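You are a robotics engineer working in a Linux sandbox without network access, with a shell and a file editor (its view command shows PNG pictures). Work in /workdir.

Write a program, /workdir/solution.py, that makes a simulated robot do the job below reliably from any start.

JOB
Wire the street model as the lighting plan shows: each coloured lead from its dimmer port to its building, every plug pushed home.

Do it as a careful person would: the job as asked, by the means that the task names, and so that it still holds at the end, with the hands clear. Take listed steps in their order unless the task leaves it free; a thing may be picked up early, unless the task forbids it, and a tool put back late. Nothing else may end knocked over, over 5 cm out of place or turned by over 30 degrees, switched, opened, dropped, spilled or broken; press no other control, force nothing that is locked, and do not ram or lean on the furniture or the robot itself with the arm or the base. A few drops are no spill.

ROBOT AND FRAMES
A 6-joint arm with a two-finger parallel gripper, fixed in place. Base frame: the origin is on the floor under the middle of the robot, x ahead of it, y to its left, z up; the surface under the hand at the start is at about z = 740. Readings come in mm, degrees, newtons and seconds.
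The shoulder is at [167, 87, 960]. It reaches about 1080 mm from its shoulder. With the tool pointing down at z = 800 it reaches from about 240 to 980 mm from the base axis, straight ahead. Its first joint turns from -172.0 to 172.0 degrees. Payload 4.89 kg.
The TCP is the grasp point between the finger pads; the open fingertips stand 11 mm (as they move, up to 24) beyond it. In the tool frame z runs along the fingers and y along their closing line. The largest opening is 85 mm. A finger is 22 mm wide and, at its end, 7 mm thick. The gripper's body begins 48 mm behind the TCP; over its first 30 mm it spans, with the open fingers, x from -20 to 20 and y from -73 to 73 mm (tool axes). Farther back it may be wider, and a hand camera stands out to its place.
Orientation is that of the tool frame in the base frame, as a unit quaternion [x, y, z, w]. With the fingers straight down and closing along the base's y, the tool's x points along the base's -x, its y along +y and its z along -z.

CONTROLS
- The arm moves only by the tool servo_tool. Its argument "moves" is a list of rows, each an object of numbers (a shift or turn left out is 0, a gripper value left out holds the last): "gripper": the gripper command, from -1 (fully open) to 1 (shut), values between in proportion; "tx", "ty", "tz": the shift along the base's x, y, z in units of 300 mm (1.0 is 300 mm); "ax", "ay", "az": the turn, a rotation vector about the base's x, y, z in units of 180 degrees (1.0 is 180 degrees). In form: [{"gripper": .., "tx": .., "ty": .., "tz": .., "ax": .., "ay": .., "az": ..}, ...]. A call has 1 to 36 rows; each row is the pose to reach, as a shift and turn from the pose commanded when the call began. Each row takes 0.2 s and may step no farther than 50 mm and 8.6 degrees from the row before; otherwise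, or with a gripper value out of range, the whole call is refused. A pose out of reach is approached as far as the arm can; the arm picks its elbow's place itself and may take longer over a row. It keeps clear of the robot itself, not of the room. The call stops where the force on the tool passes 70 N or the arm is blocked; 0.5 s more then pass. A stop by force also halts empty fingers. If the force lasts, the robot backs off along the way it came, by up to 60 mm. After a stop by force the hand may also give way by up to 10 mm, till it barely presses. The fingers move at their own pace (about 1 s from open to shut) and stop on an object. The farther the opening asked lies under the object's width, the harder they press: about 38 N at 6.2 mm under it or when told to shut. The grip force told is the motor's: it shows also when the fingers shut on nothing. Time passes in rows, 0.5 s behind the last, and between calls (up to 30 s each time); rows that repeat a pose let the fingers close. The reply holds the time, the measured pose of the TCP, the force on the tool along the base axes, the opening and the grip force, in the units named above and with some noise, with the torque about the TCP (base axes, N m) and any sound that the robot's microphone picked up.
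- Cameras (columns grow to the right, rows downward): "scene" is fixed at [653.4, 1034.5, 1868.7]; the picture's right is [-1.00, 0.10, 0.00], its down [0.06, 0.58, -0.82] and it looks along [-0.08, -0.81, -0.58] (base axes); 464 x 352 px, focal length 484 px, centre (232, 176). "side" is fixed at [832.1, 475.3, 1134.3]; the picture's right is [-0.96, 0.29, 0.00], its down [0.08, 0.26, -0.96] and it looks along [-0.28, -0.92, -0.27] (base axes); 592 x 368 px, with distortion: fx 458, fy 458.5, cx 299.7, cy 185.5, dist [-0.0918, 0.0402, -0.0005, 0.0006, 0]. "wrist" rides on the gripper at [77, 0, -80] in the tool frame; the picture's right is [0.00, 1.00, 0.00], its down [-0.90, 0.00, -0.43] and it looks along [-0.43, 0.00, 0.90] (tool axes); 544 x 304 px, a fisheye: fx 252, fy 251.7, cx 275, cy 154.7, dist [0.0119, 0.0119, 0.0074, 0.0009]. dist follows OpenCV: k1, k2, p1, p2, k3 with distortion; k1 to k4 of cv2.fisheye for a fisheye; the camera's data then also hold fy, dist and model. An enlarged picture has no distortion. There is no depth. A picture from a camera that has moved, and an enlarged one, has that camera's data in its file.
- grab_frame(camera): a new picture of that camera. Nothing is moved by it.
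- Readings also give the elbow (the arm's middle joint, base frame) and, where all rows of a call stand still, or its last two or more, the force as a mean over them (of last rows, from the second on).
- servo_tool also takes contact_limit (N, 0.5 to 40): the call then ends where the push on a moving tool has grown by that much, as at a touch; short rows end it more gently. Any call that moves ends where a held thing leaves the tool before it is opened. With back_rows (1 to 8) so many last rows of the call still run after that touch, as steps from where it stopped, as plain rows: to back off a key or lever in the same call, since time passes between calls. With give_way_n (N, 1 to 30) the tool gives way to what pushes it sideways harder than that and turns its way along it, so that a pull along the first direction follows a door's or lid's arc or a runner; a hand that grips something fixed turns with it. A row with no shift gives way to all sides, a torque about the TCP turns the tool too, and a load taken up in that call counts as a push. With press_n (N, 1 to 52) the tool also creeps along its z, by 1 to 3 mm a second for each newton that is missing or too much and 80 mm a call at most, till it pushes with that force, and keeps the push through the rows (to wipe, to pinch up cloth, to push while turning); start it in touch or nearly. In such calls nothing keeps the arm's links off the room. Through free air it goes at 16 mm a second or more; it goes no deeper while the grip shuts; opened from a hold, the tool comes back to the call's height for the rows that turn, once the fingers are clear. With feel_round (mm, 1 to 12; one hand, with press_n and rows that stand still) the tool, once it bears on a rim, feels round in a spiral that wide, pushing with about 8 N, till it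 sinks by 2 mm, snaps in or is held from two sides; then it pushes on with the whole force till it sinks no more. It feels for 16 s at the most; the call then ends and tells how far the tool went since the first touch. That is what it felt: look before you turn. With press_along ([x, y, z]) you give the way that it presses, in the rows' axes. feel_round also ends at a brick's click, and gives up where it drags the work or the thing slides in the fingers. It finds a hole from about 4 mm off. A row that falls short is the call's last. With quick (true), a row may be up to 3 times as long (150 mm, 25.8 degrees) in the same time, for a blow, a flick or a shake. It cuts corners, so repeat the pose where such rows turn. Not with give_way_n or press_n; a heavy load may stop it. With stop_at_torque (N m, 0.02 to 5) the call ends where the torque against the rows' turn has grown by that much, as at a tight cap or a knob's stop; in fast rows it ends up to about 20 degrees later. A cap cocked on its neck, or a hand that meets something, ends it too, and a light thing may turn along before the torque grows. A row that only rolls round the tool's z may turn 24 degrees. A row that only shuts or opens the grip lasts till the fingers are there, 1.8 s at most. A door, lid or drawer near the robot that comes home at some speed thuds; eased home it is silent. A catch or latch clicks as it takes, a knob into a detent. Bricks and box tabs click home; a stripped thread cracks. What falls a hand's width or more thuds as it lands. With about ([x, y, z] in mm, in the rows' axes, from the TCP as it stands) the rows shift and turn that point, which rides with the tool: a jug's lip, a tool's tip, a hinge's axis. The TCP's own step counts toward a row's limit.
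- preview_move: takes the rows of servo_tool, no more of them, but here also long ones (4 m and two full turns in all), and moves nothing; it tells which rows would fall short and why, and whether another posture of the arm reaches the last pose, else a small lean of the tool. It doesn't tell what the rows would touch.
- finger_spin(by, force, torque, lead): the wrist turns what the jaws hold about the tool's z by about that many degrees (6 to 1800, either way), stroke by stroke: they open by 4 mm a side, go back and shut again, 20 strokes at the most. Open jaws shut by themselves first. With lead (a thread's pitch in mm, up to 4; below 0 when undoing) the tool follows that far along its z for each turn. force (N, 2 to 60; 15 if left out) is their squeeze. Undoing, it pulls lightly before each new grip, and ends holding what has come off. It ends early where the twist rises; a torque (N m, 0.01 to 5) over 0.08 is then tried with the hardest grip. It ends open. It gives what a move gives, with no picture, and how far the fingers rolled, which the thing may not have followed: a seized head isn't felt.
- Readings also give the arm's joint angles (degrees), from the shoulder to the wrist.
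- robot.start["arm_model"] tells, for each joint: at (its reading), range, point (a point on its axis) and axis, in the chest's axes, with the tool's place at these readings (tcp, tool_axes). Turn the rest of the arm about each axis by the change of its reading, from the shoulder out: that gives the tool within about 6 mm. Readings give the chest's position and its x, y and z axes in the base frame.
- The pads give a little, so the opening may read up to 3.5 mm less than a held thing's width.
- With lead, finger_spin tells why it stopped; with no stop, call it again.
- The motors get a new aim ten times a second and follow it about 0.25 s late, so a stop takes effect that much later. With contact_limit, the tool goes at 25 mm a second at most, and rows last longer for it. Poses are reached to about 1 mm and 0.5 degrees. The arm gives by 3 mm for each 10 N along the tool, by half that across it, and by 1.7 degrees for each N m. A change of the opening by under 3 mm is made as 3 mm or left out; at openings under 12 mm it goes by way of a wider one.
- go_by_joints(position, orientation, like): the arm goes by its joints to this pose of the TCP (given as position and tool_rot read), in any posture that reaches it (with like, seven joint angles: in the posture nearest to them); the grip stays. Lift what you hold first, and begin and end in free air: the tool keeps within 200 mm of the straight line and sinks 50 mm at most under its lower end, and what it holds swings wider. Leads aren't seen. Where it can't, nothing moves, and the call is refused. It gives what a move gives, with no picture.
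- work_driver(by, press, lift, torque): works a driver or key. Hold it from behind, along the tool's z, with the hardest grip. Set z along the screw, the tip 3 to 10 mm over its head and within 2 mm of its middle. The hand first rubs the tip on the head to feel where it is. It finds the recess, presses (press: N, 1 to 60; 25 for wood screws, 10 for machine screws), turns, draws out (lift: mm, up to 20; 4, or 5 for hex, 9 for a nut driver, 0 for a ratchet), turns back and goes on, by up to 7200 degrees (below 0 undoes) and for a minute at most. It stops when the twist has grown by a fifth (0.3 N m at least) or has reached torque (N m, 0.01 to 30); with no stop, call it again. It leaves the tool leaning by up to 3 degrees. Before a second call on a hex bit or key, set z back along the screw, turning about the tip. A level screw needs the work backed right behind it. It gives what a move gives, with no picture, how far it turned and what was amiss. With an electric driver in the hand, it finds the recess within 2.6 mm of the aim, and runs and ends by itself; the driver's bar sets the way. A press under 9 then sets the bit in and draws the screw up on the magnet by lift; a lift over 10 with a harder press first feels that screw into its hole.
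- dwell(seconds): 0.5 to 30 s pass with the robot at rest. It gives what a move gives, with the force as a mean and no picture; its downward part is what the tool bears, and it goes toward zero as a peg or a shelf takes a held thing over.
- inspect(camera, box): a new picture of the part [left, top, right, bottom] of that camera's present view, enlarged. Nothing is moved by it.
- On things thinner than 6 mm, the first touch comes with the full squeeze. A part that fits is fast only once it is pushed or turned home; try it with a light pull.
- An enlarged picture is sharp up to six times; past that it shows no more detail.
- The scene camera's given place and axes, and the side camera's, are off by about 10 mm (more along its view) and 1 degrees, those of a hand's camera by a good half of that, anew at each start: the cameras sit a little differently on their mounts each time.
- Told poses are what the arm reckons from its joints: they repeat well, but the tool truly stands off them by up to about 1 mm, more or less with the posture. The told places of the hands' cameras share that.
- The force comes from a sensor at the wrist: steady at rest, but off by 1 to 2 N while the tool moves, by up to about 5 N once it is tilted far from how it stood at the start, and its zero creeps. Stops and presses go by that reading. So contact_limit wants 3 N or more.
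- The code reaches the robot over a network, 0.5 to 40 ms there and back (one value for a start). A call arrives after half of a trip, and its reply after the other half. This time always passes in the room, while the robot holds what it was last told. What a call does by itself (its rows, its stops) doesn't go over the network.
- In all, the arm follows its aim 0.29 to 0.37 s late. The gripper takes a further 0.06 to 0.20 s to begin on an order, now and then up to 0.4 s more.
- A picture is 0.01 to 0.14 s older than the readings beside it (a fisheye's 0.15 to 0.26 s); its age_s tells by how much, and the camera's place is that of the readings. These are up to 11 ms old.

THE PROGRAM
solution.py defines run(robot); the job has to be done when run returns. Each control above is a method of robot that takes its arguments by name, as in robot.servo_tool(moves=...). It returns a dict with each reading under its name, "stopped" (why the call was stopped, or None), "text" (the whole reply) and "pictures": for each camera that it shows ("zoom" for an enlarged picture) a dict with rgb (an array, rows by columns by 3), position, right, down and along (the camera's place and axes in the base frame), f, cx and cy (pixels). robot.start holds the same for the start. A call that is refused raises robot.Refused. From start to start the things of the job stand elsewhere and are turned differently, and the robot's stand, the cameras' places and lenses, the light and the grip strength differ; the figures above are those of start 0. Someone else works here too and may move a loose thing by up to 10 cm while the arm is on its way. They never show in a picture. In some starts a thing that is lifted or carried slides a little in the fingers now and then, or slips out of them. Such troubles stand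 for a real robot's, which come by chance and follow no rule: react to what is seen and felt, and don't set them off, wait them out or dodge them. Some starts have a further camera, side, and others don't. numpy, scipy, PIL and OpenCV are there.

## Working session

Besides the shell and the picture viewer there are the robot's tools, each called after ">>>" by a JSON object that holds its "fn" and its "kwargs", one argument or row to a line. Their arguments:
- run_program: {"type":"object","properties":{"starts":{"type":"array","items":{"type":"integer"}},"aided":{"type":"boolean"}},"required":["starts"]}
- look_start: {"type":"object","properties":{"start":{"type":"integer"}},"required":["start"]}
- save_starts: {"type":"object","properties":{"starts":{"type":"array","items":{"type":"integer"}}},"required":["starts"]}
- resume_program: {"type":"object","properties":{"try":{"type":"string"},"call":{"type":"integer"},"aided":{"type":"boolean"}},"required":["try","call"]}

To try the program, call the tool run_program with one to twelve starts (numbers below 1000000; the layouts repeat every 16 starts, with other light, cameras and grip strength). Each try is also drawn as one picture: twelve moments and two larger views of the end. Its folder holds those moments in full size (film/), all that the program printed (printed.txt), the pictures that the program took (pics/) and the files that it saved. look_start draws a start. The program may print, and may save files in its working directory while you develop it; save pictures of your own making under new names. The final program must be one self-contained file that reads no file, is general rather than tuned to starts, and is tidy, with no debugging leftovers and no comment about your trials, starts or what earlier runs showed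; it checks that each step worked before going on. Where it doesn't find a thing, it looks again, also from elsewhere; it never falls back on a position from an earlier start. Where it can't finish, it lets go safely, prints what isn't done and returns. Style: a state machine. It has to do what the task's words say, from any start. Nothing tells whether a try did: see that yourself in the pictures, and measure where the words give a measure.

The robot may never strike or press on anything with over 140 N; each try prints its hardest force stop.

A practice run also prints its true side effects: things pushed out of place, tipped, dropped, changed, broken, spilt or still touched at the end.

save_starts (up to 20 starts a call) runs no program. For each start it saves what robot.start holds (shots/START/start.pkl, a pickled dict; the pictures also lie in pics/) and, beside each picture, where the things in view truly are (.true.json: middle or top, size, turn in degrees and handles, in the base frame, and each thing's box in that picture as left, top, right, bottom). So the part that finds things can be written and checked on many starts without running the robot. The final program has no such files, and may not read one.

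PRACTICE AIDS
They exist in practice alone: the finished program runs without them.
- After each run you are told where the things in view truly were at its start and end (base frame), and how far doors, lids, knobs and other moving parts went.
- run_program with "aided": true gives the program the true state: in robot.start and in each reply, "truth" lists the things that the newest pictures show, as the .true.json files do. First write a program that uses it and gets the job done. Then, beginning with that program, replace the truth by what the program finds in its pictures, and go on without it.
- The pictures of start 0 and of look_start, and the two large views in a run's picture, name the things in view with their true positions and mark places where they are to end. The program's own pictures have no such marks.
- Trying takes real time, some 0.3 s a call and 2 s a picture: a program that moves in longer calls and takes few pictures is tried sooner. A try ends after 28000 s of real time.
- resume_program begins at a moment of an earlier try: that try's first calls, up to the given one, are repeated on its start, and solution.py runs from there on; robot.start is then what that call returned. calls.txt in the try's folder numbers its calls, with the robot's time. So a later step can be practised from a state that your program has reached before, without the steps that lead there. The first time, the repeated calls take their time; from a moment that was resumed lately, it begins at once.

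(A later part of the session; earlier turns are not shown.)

View /workdir/v/all_scene.png

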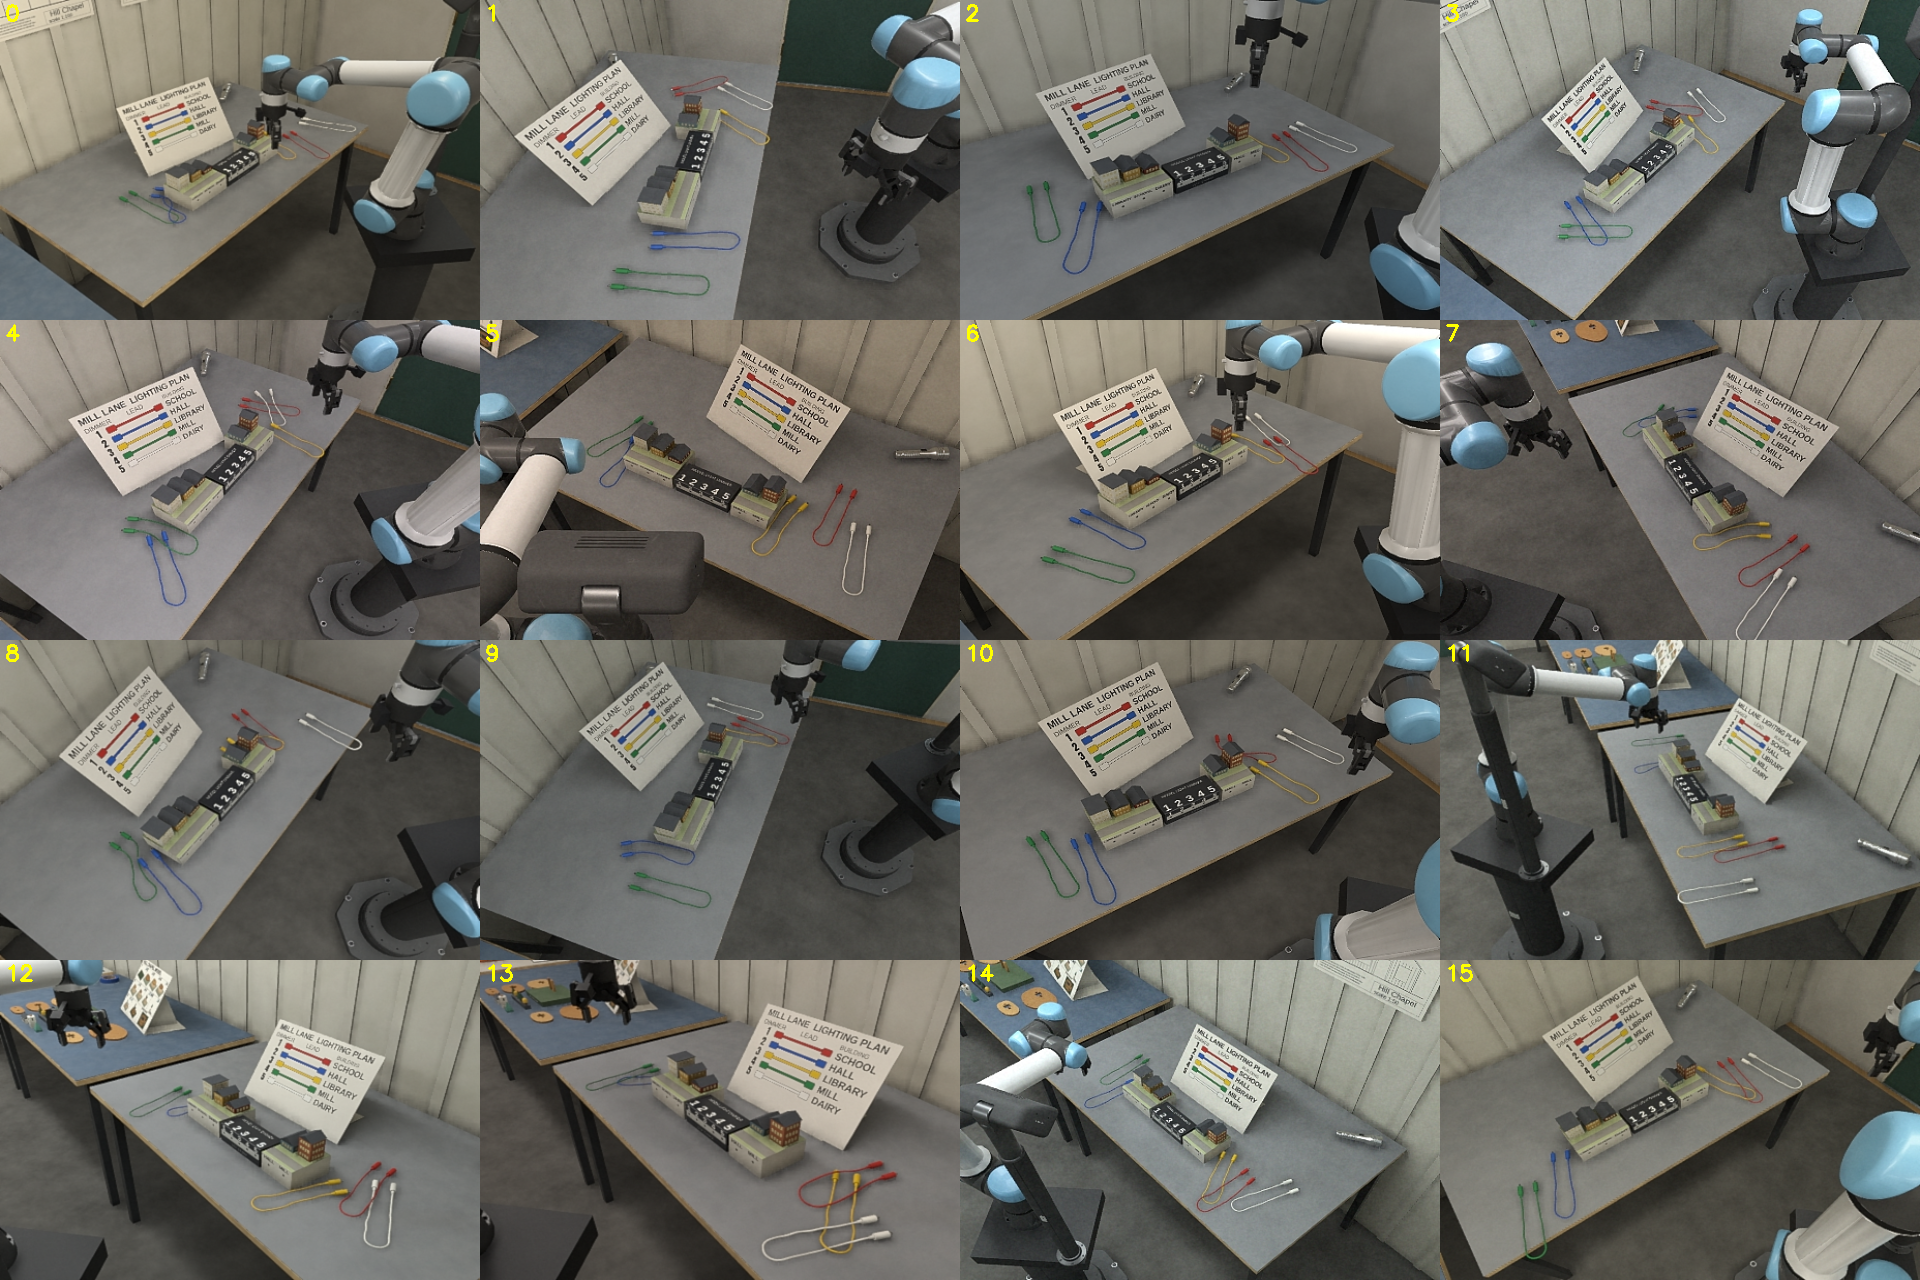

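View /workdir/v/all_wrist.png

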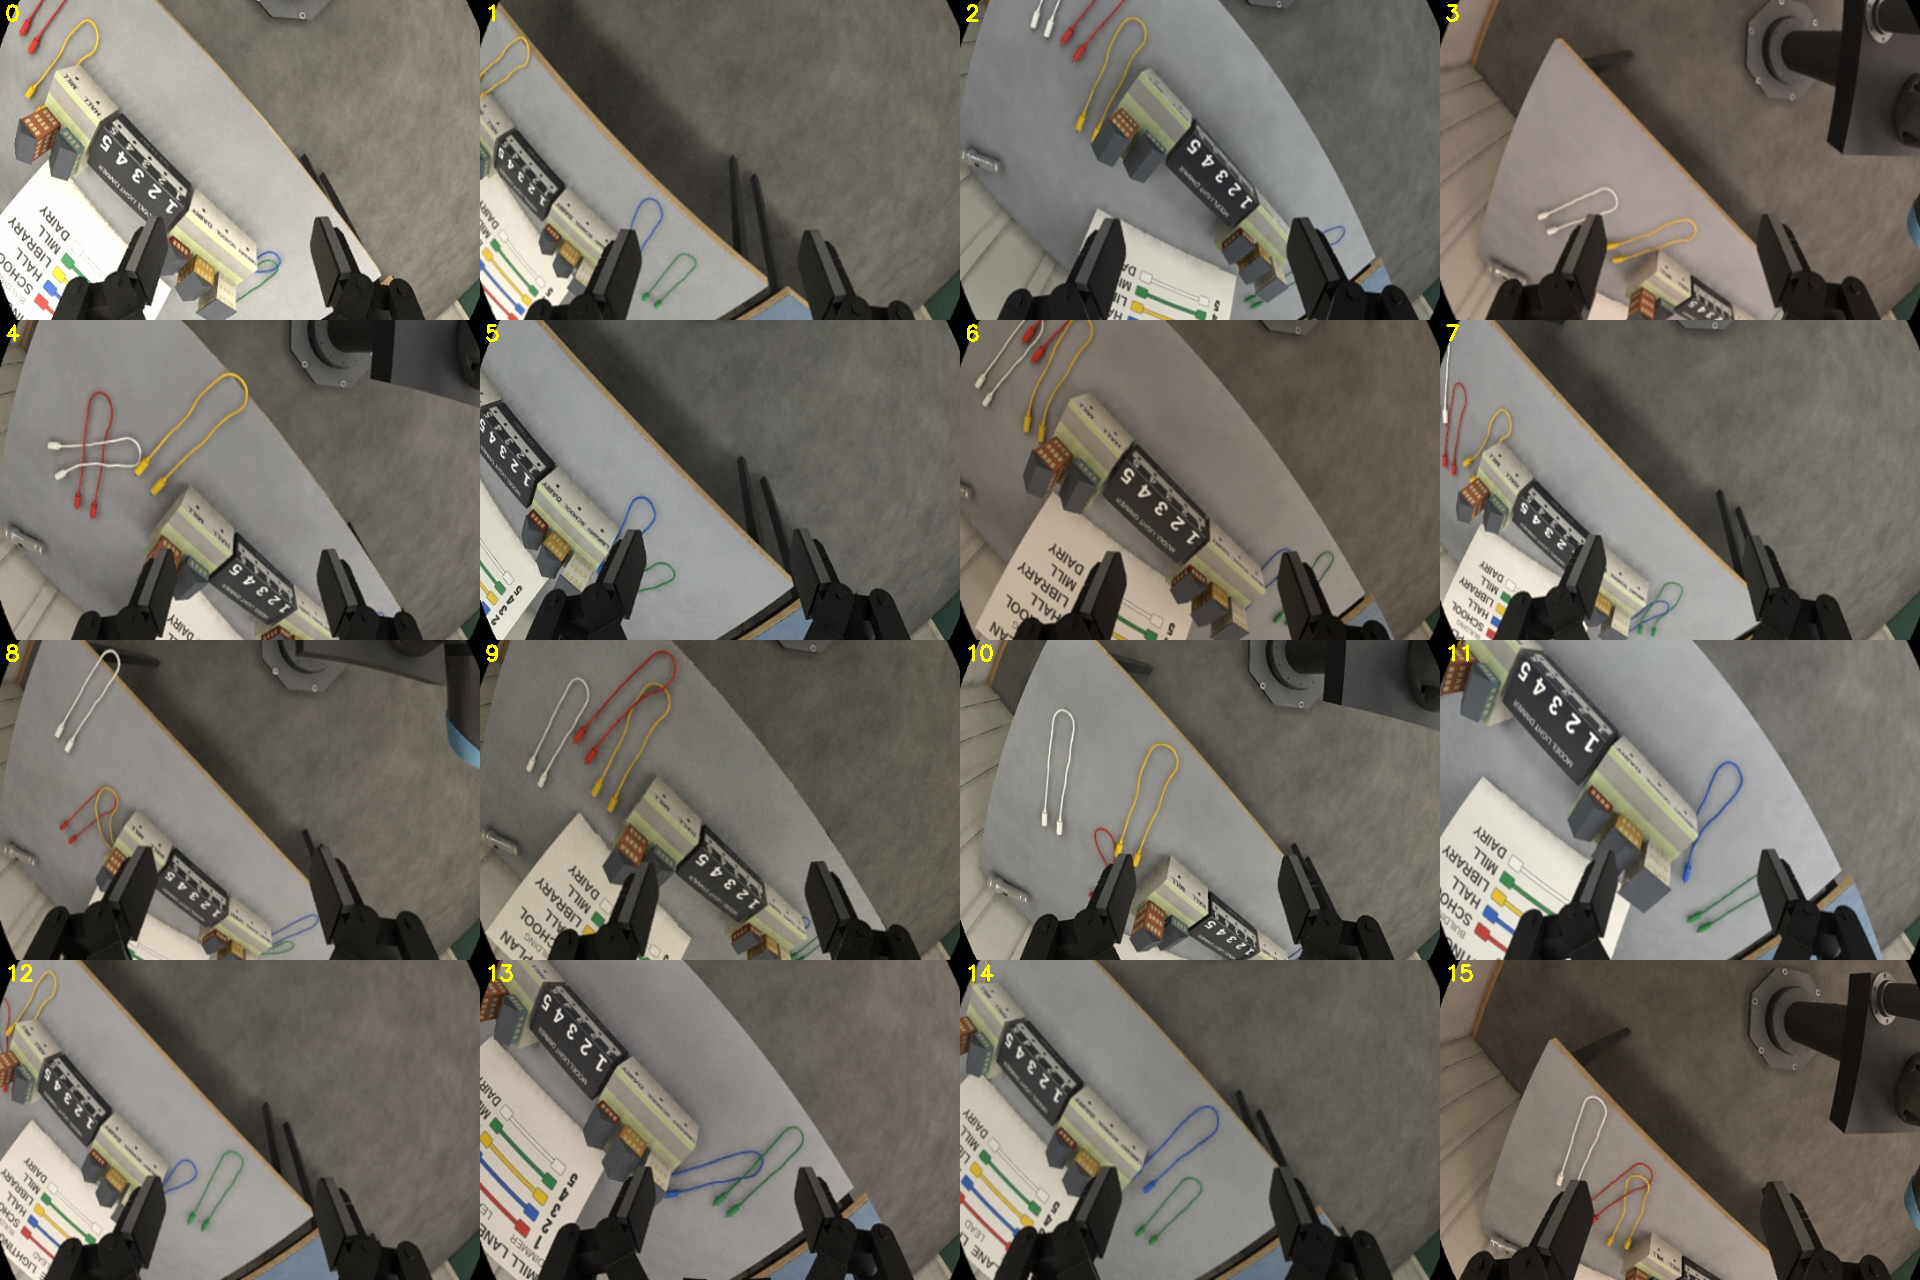

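View /workdir/v/all_side.png

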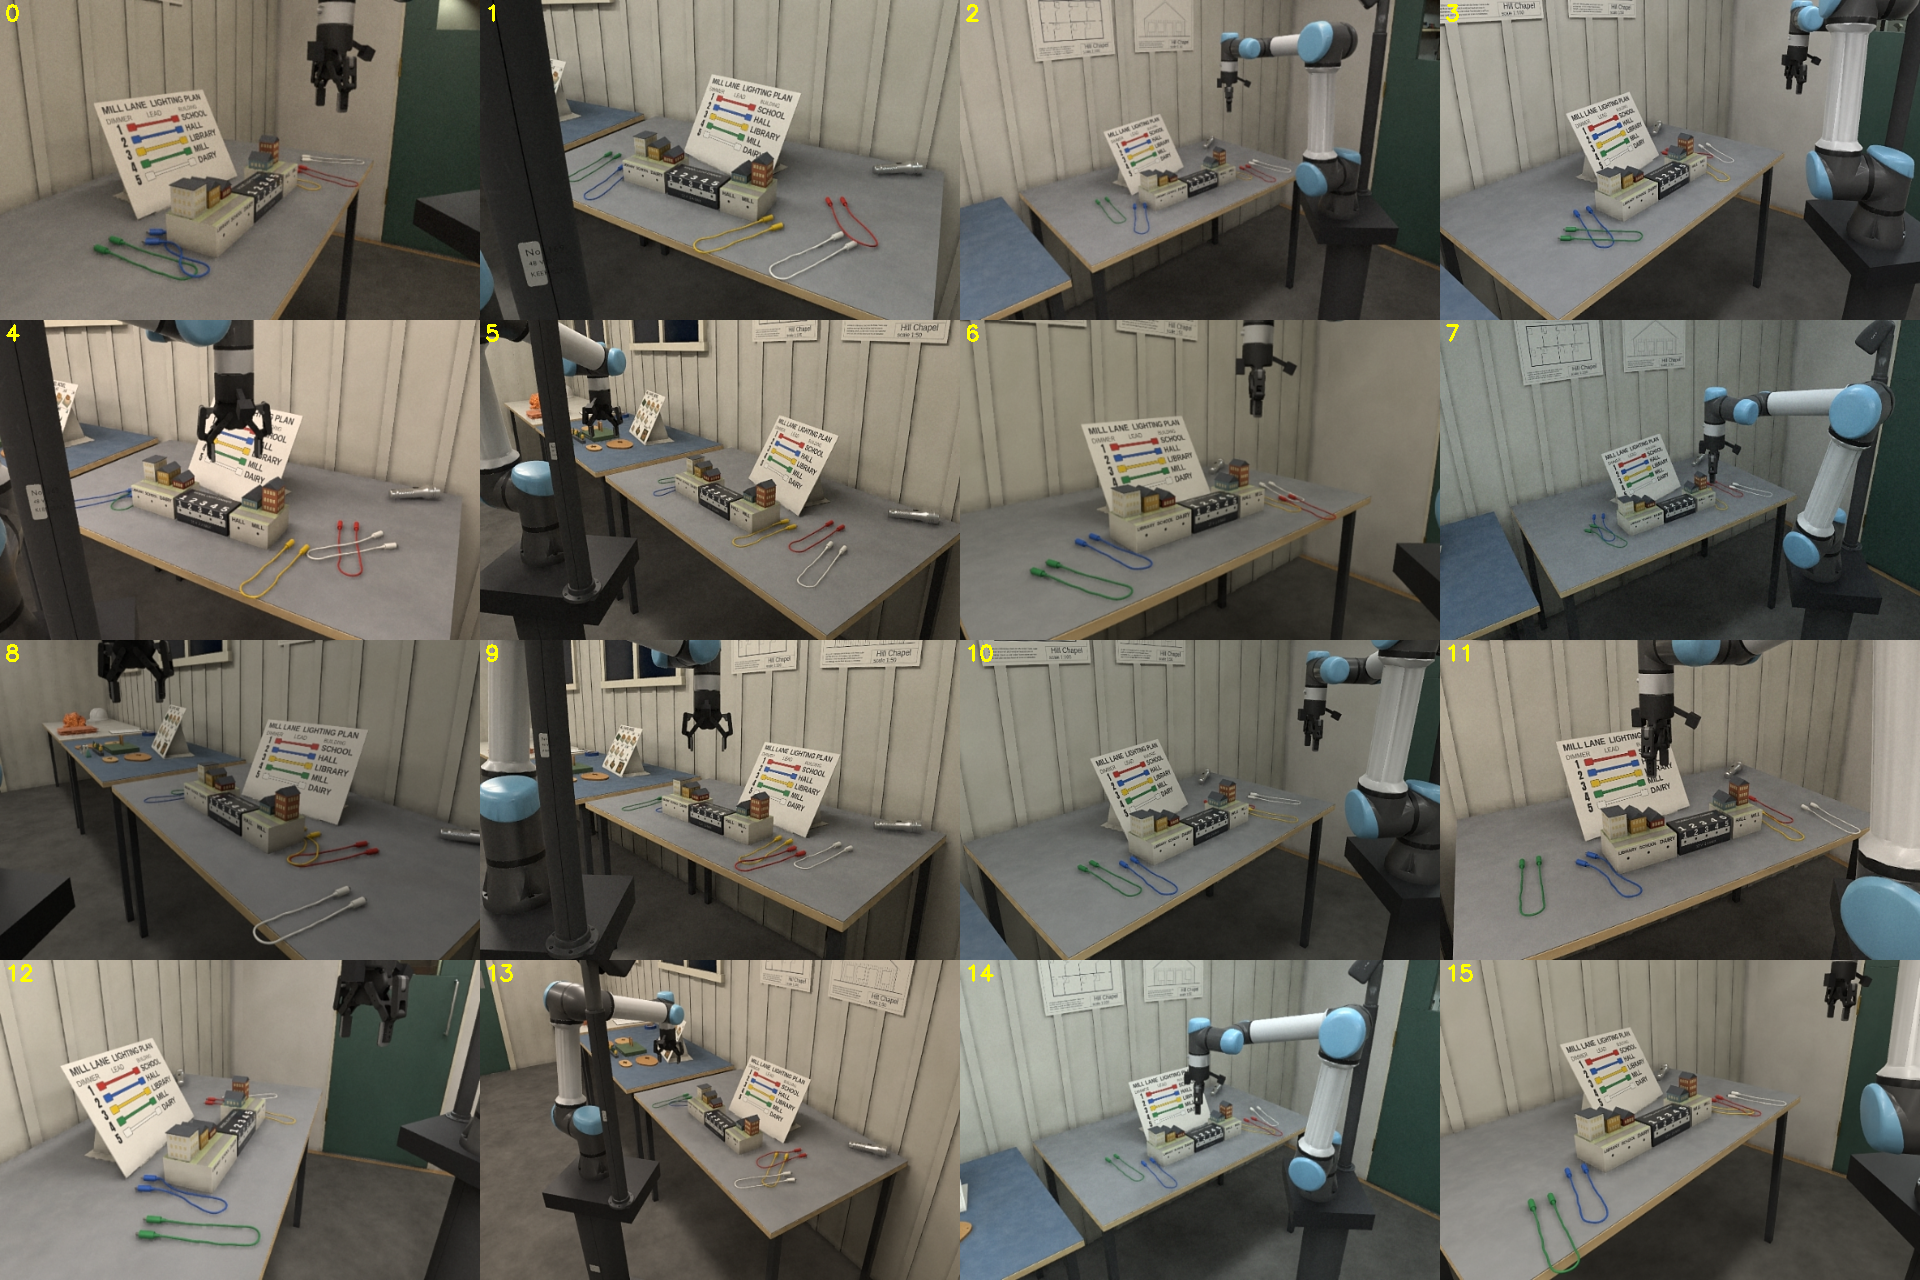

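```bash
cd /workdir; python3 -c "
import json,pickle,numpy as np
names=set()
for i in range(16):
    seen={}
    for c in ['scene','wrist','side']:
        d=json.load(open(f'shots/{i}/pics/000_{c}.true.json'))
        for x in d['things']:
            names.add(x['name'])
            if 'plug' in x['name']: seen[(x['name'],tuple(x['centre']))]=x
    print(i,' '.join(f\"{k[0][0]}({k[1][0]:.0f},{k[1][1]:.0f},{k[1][2]:.0f};{x['yaw']:.0f})\" for k,x in sorted(seen.items())))
print(names)
"
```

```text
0 b(791,-334,747;-105) b(803,-291,747;-105) g(881,-317,747;-134) g(911,-285,747;-134) r(245,-685,747;-149) r(282,-662,747;-149) w(170,-808,747;-115) w(189,-768,747;-115) y(363,-697,747;-158) y(404,-681,747;-158)
1 b(892,-225,747;-124) b(916,-188,747;-124) g(1021,-173,747;-129) g(1049,-139,747;-129) r(506,-818,747;-104) r(516,-775,747;-104) w(318,-724,747;-164) w(360,-712,747;-164) y(437,-580,747;-167) y(480,-570,747;-167)
2 b(840,-125,747;-165) b(882,-114,747;-166) g(1022,-176,747;-143) g(1057,-150,747;-143) r(368,-611,747;-142) r(403,-584,747;-142) w(322,-695,747;-123) w(346,-658,747;-123) y(528,-600,747;-126) y(554,-564,747;-126)
3 b(863,-347,747;-155) b(903,-327,747;-156) g(910,-233,747;-98) g(919,-188,747;-100) r(553,-834,747;-120) w(330,-917,747;-160) w(372,-902,747;-160) y(400,-733,747;-164) y(442,-721,747;-164)
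4 b(750,-201,747;-170) b(794,-193,747;-170) g(836,-284,747;-106) g(848,-241,747;-106) r(372,-817,747;-121) r(391,-775,747;-121) w(259,-851,747;174) w(316,-850,747;-164) y(304,-628,747;-141) y(338,-601,747;-141)
5 b(781,-278,747;-116) b(800,-238,747;-116) g(891,-275,747;-143) r(397,-834,747;-132) r(426,-802,747;-132) w(257,-819,747;-120) w(279,-781,747;-120) y(387,-670,747;-148) y(424,-647,747;-148)
6 b(879,-343,747;-123) b(903,-306,747;-123) g(924,-189,747;-112) g(940,-148,747;-112) r(290,-742,747;-151) r(328,-721,747;-151) w(339,-920,747;-155) w(379,-902,747;-155) y(441,-777,747;-119) y(462,-738,747;-119)
7 b(1000,-335,747;-160) g(1013,-243,747;-101) g(1021,-199,747;-101) r(508,-813,747;-122) r(531,-776,747;-122) w(385,-792,747;-111) w(401,-751,747;-111) y(517,-696,747;-166) y(560,-685,747;-166)
8 b(856,-281,747;-150) b(894,-259,747;-150) g(937,-361,747;-136) g(969,-331,747;-136) r(489,-843,747;-153) r(528,-822,747;-152) w(260,-773,747;-142) w(295,-746,747;-142) y(566,-697,747;-147)
9 b(1040,-283,747;-103) b(1050,-240,747;-103) g(1034,-152,747;-133) g(1064,-119,747;-133) r(436,-662,747;-147) r(473,-641,747;-141) w(476,-824,747;-141) w(510,-796,747;-141) y(531,-640,747;-134) y(561,-609,747;-128)
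10 b(850,-185,747;-139) b(879,-159,747;-136) g(972,-164,747;-128) g(999,-136,747;-126) r(602,-702,747;-161) w(372,-807,747;-113) w(389,-766,747;-113) y(430,-620,747;-117) y(450,-580,747;-117)
11 b(786,-256,747;-100) b(794,-213,747;-100) g(916,-193,747;-143) g(951,-166,747;-143) r(383,-794,747;-135) r(414,-762,747;-134) w(151,-778,747;-142) w(186,-751,747;-142) y(348,-679,747;-134) y(377,-653,747;-138)
12 b(909,-349,747;-119) b(930,-311,747;-119) g(933,-192,747;-121) g(955,-154,747;-121) r(557,-825,747;-124) r(581,-789,747;-124) w(487,-824,747;-99) w(494,-780,747;-99) y(450,-696,747;-158) y(490,-680,747;-158)
13 b(860,-235,747;-165) g(869,-120,747;-134) g(900,-89,747;-134) r(421,-780,747;-148) r(459,-757,747;-148) w(235,-739,747;-156) w(275,-721,747;-155) y(397,-710,747;-99) y(404,-666,747;-99)
14 b(736,-234,747;-139) b(769,-205,747;-139) g(908,-252,747;-131) g(937,-219,747;-131) r(264,-708,747;-130) r(306,-685,747;-136) w(229,-854,747;-153) w(268,-834,747;-153) y(367,-647,747;-110) y(379,-605,747;-109)
15 b(842,-318,747;-157) b(882,-301,747;-157) g(897,-191,747;-153) g(936,-171,747;-153) r(377,-829,747;-144) r(411,-804,747;-138) w(298,-872,747;-123) w(322,-836,747;-123) y(481,-770,747;-121) y(487,-718,747;-114)
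{'red model lead', 'lighting plan', 'red plug', 'blue model lead', 'yellow plug', 'white model lead', 'blue plug', 'green plug', 'yellow model lead', 'green model lead', 'white plug'}
```

>>> {"fn": "look_start", "kwargs": {
  "start": 2
}}

```text
t: 0.0
position: [483.0, -330.7, 1104.9]
tool_rot: [0.0, 1.0, 0.0, 0.0]
wrist_force: [0.0, 0.0, 0.0]
wrist_torque: [0.0, 0.0, 0.0]
finger_gap: 85.2
grasp_force: 0.0
joint angles: [-52.5, 4.0, 0.0, 91.4, 95.5, 90.0, -52.5]
elbow: [84.2, -19.1, 1384.2]
chest position: [0.1, -0.1, 959.9]
chest axes: [[1.0, 0.0002, 0.0], [-0.0002, 1.0, 0.0], [0.0, 0.0, 1.0]]
pictures: runs/002_start2/pics/000_scene.png, runs/002_start2/pics/000_wrist.png, runs/002_start2/pics/000_side.png
```

```bash
cd /workdir; grep -l "lighting plan" shots/*/pics/*.true.json | head; python3 -c "
import json,glob
for f in sorted(glob.glob('shots/*/pics/*.true.json')):
    for x in json.load(open(f))['things']:
        if x['name']=='lighting plan': print(f,x)
"; cat start0/pics/000_wrist.json; ls runs runs/*
```

```text
shots/11/pics/000_scene.true.json
shots/11/pics/000_side.true.json
shots/11/pics/000_wrist.true.json
shots/6/pics/000_scene.true.json
shots/6/pics/000_side.true.json
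shots/6/pics/000_wrist.true.json
shots/11/pics/000_scene.true.json {'name': 'lighting plan', 'centre': [801.0, -555.0, 872.0], 'size': [420.0, 190.0, 264.0], 'yaw': -126.0, 'tilt': 0, 'foot_top_z': [740.0, 1004.0], 'box': [256, 64, 356, 180]}
shots/11/pics/000_side.true.json {'name': 'lighting plan', 'centre': [801.0, -555.0, 872.0], 'size': [420.0, 190.0, 264.0], 'yaw': -126.0, 'tilt': 0, 'foot_top_z': [740.0, 1004.0], 'box': [143, 102, 308, 232]}
shots/11/pics/000_wrist.true.json {'name': 'lighting plan', 'centre': [801.0, -555.0, 872.0], 'size': [420.0, 190.0, 264.0], 'yaw': -126.0, 'tilt': 0, 'foot_top_z': [740.0, 1004.0], 'box': [-26, 122, 230, 390]}
shots/6/pics/000_scene.true.json {'name': 'lighting plan', 'centre': [782.0, -639.0, 872.0], 'size': [420.0, 190.0, 264.0], 'yaw': -129.0, 'tilt': 0, 'foot_top_z': [740.0, 1004.0], 'box': [89, 53, 225, 190]}
shots/6/pics/000_side.true.json {'name': 'lighting plan', 'centre': [782.0, -639.0, 872.0], 'size': [420.0, 190.0, 264.0], 'yaw': -129.0, 'tilt': 0, 'foot_top_z': [740.0, 1004.0], 'box': [148, 110, 309, 224]}
shots/6/pics/000_wrist.true.json {'name': 'lighting plan', 'centre': [782.0, -639.0, 872.0], 'size': [420.0, 190.0, 264.0], 'yaw': -129.0, 'tilt': 0, 'foot_top_z': [740.0, 1004.0], 'box': [-1, 161, 266, 376]}
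{"position": [340.3, -229.2, 1105.7], "right": [-0.0002, 1.0, -0.0009], "down": [0.9025, 0.0006, 0.4307], "along": [0.4307, -0.0008, -0.9025], "f": 252.0, "cx": 275.0, "cy": 154.7, "fy": 251.7, "dist": [0.0119, 0.0119, 0.0074, 0.0009], "model": "fisheye", "age_s": 0.216}runs:
002_start2

runs/002_start2:
pics
```

View /workdir/runs/002_start2/pics/000_scene.png

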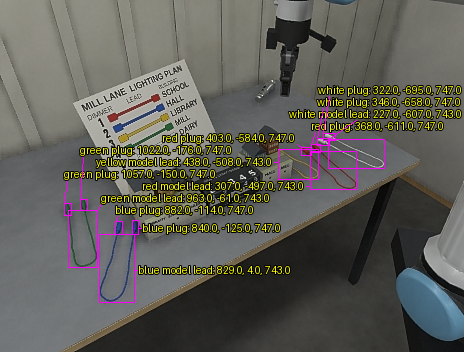

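```bash
mkdir -p /workdir/dev; cd /workdir; cat > dev/xlib.py <<'EOF'
import math, pickle, time
import numpy as np
import cv2
from scipy.spatial.transform import Rotation as Rot

def tool_R(yaw, pitch=0.0):
    """tool pointing down, -x tool along yaw; pitch>0 leans the fingers forward (towards yaw)"""
    R0 = np.array([[-1,0,0],[0,1,0],[0,0,-1.0]])
    return Rot.from_euler('z', yaw, degrees=True).as_matrix() @ Rot.from_euler('y', -pitch, degrees=True).as_matrix() @ R0

class Arm:
    def __init__(s, robot):
        s.r = robot; s.last = robot.start
        s.p = np.array(robot.start['position'], float)
        s.R = Rot.from_quat(robot.start['tool_rot']).as_matrix()
        s.n = 0
    def go(s, p, R=None, grip=None, step=40, **kw):
        R = s.R if R is None else R
        p = np.array(p, float)
        d = p - s.p
        rv = Rot.from_matrix(R @ s.R.T).as_rotvec(degrees=True)
        n = max(1, int(math.ceil(max(np.linalg.norm(d)/step, np.linalg.norm(rv)/8))))
        rows = []
        for i in range(1, n+1):
            a = i/n
            row = dict(tx=d[0]*a/300, ty=d[1]*a/300, tz=d[2]*a/300, ax=rv[0]*a/180, ay=rv[1]*a/180, az=rv[2]*a/180)
            if grip is not None: row['gripper'] = grip
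            rows.append(row)
        s.last = s.r.servo_tool(moves=rows, **kw)
        s.p = p; s.R = R
        print('go', np.round(p,1), '->', s.last['position'], s.last['stopped'], s.last['wrist_force'], s.last['finger_gap'], s.last['t'], list(s.last['pictures']))
        return s.last
    def keep(s, name, rep):
        pickle.dump(rep, open(f'{name}.pkl','wb'))
EOF
cat dev/xlib.py > solution.py; cat >> solution.py <<'EOF'

def run(robot):
    a = Arm(robot)
    yaw = -45
    u = np.array([math.cos(math.radians(yaw)), math.sin(math.radians(yaw)), 0]); v = np.array([-u[1], u[0], 0])
    c = np.array([530, -400, 0.])
    r = a.go(c - 60*u + [0,0,1000], tool_R(yaw)); print(r['text'])
    r = robot.grab_frame(camera='wrist'); a.keep('a0', r); print(r['text'])
    r = robot.inspect(camera='wrist', box=[136,40,408,192]); a.keep('a1', r); print(r['text'], {k:(x if k!='rgb' else x.shape) for k,x in r['pictures']['zoom'].items()})
    for k,off in enumerate([-170, 0, 170]):
        r = a.go(c - 90*u + off*v + [0,0,830], tool_R(yaw, 30))
        r = robot.grab_frame(camera='wrist'); a.keep(f'b{k}', r)
        r = robot.inspect(camera='wrist', box=[136,40,408,192]); a.keep(f'c{k}', r)
    r = robot.inspect(camera='scene', box=[150,130,280,230]); a.keep('s', r); print({k:(x if k!='rgb' else x.shape) for k,x in r['pictures']['zoom'].items()})
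EOF
```

```text
(no output)
```

>>> {"fn": "run_program", "kwargs": {
  "starts": [0],
  "aided": true
}}

```text
start 0: the program ran to its end; ended at 8 s after 13 calls; force stops 0; side effects: none; picture: runs/003_start0/film.png
truly, at the start (base frame, mm): red model lead middle [199.0, -564.0, 743.0]; red plug middle [282.0, -662.0, 747.0], turned -149.0 degrees; red plug middle [245.0, -685.0, 747.0], turned -149.0 degrees; blue model lead middle [748.0, -223.0, 744.0]; blue plug middle [803.0, -291.0, 747.0], turned -105.0 degrees; blue plug middle [791.0, -334.0, 747.0], turned -105.0 degrees; yellow model lead middle [328.0, -574.0, 743.0]; yellow plug middle [404.0, -681.0, 747.0], turned -158.0 degrees; yellow plug middle [363.0, -697.0, 747.0], turned -158.0 degrees; green model lead middle [804.0, -213.0, 743.0]; green plug middle [911.0, -285.0, 747.0], turned -134.0 degrees; green plug middle [881.0, -317.0, 747.0], turned -134.0 degrees; white model lead middle [64.0, -735.0, 743.0]; white plug middle [189.0, -768.0, 747.0], turned -115.0 degrees; white plug middle [170.0, -808.0, 747.0], turned -115.0 degrees
truly, at the end (base frame, mm): red model lead middle [199.0, -564.0, 743.0]; red plug middle [282.0, -662.0, 747.0], turned -149.0 degrees; red plug middle [245.0, -685.0, 747.0], turned -149.0 degrees; blue model lead middle [748.0, -223.0, 744.0]; blue plug middle [803.0, -291.0, 747.0], turned -105.0 degrees; blue plug middle [791.0, -334.0, 747.0], turned -105.0 degrees; yellow model lead middle [328.0, -574.0, 743.0]; yellow plug middle [363.0, -697.0, 747.0], turned -158.0 degrees; green model lead middle [804.0, -213.0, 743.0]; green plug middle [911.0, -285.0, 747.0], turned -134.0 degrees; green plug middle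 [881.0, -317.0, 747.0], turned -134.0 degrees; white model lead middle [64.0, -735.0, 743.0]; white plug middle [189.0, -768.0, 747.0], turned -115.0 degrees; white plug middle [170.0, -808.0, 747.0], turned -115.0 degrees; lighting plan middle [718.0, -621.0, 872.0], turned -143.0 degrees
go [ 487.6 -357.6 1000. ] -> [487.2, -357.9, 1000.2] None [0.1, -0.3, -0.1] 85.3 1.9 []
t: 1.9
position: [487.2, -357.9, 1000.2]
tool_rot: [0.383, 0.924, 0.0, -0.001]
wrist_force: [0.1, -0.3, -0.1]
wrist_torque: [0.03, 0.03, 0.02]
finger_gap: 85.3
grasp_force: 0.1
joint angles: [-53.9, 10.0, 0.0, 100.3, 110.2, 90.0, -8.8]
elbow: [109.0, -55.0, 1379.1]
joints allow a turn about the tool's z of: [180.0, -160.0]
chest position: [0.1, 0.0, 960.1]
chest axes: [[1.0, 0.0, 0.0], [0.0, 1.0, 0.0001], [0.0, -0.0001, 1.0]]
taken
1.68 times; it has an f, cx and cy of its own {'position': array([ 431.8, -303.1, 1080.1]), 'right': array([ 0.7077,  0.7065, -0.0008]), 'down': array([ 0.6384, -0.6391,  0.4291]), 'along': array([ 0.3026, -0.3042, -0.9032]), 'f': 423.1, 'cx': 279.2, 'cy': 352.2, 'age_s': 0.211, 'rgb': (544, 544, 3)}
go [ 346.2 -456.6  830. ] -> [346.1, -456.3, 830.2] None [0.9, -2.2, 1.6] 85.3 4.0 []
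go [ 466.4 -336.4  830. ] -> [466.3, -335.8, 830.6] None [-0.2, -2.7, 0.5] 85.3 5.7 []
go [ 586.6 -216.2  830. ] -> [585.8, -215.7, 829.7] None [0.0, -2.9, 0.9] 85.3 7.5 []
{'position': array([ 653.4, 1034.5, 1868.7]), 'right': array([-0.9951,  0.0993,  0.    ]), 'down': array([ 0.0574,  0.5753, -0.8159]), 'along': array([-0.081 , -0.8119, -0.5782]), 'f': 1702.1, 'cx': 291.8, 'cy': 161.9, 'age_s': 0.035, 'rgb': (352, 464, 3)}
```

```bash
cd /workdir; ls -R runs/003_start0 | head -60; cat runs/003_start0/calls.txt
```

```text
runs/003_start0:
a0.pkl
a1.pkl
b0.pkl
b1.pkl
b2.pkl
c0.pkl
c1.pkl
c2.pkl
calls.txt
film
film.png
pics
printed.txt
s.pkl
solution.py

runs/003_start0/film:
00_0s.png
01_0s.png
02_0s.png
03_6s.png
04_6s.png
05_6s.png
06_6s.png
07_6s.png
08_6s.png
09_8s.png
10_8s.png
11_8s.png

runs/003_start0/pics:
000_scene.json
000_scene.png
000_side.json
000_side.png
000_wrist.json
000_wrist.png
002_wrist.json
002_wrist.png
003_zoom.json
003_zoom.png
005_wrist.json
005_wrist.png
006_zoom.json
006_zoom.png
009_wrist.json
009_wrist.png
010_zoom.json
010_zoom.png
012_wrist.json
012_wrist.png
013_zoom.json
013_zoom.png
014_zoom.json
014_zoom.png
1 1.9 s servo_tool
2 1.9 s grab_frame
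3 1.9 s inspect
4 4.0 s servo_tool
5 4.0 s grab_frame
6 4.1 s inspect
7 5.7 s servo_tool
8 5.8 s grab_frame
9 5.8 s inspect
10 7.5 s servo_tool
11 7.5 s grab_frame
12 7.5 s inspect
13 7.5 s inspect
```

View /workdir/runs/003_start0/film.png

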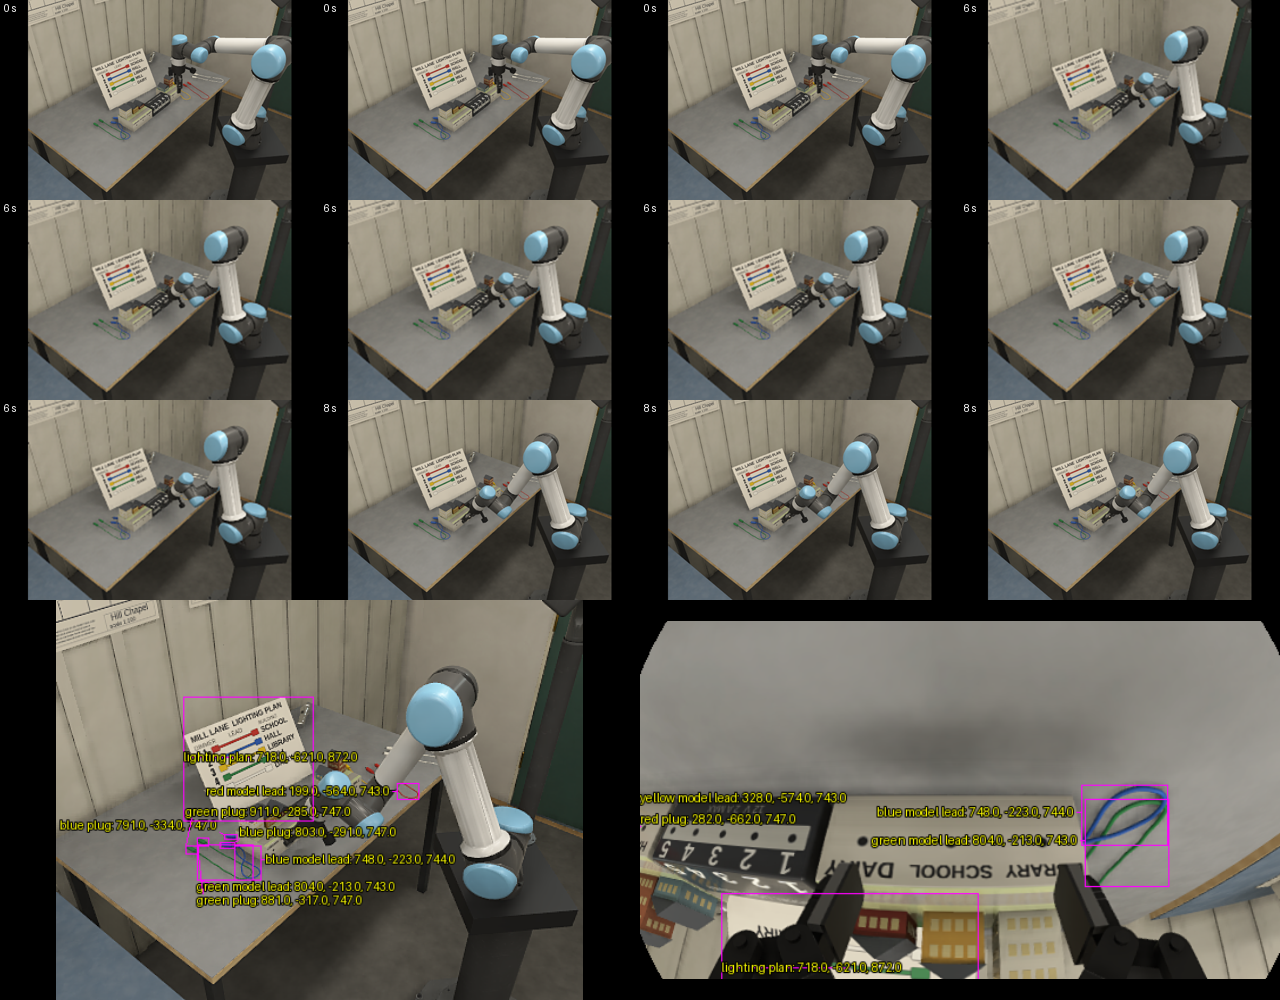

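```bash
cd /workdir; cat > dev/mont.py <<'EOF'
import sys, cv2, numpy as np
def mont(files, out, cols=3, h=None, flip=False):
    ims=[cv2.imread(f) if isinstance(f,str) else f for f in files]
    if flip: ims=[cv2.rotate(i,cv2.ROTATE_180) for i in ims]
    if h: ims=[cv2.resize(i,(int(i.shape[1]*h/i.shape[0]),h),interpolation=cv2.INTER_AREA if h<i.shape[0] else cv2.INTER_CUBIC) for i in ims]
    H=max(i.shape[0] for i in ims); W=max(i.shape[1] for i in ims)
    rows=(len(ims)+cols-1)//cols
    o=np.zeros((rows*H,cols*W,3),np.uint8)
    for k,i in enumerate(ims):
        o[k//cols*H:k//cols*H+i.shape[0],k%cols*W:k%cols*W+i.shape[1]]=i
        if isinstance(files[k],str): cv2.putText(o,files[k].split('/')[-1][:-4],(k%cols*W+3,k//cols*H+14),0,0.45,(0,255,255),1)
    cv2.imwrite(out,o)
if __name__=='__main__':
    a=sys.argv[1:]
    mont(a[4:],a[0],int(a[1]),int(a[2]) or None,bool(int(a[3])))
EOF
p=runs/003_start0/pics; python3 dev/mont.py v/m.png 3 0 1 $p/002_wrist.png $p/003_zoom.png $p/014_zoom.png $p/005_wrist.png $p/009_wrist.png $p/012_wrist.png $p/006_zoom.png $p/010_zoom.png $p/013_zoom.png
```

```text
(no output)
```

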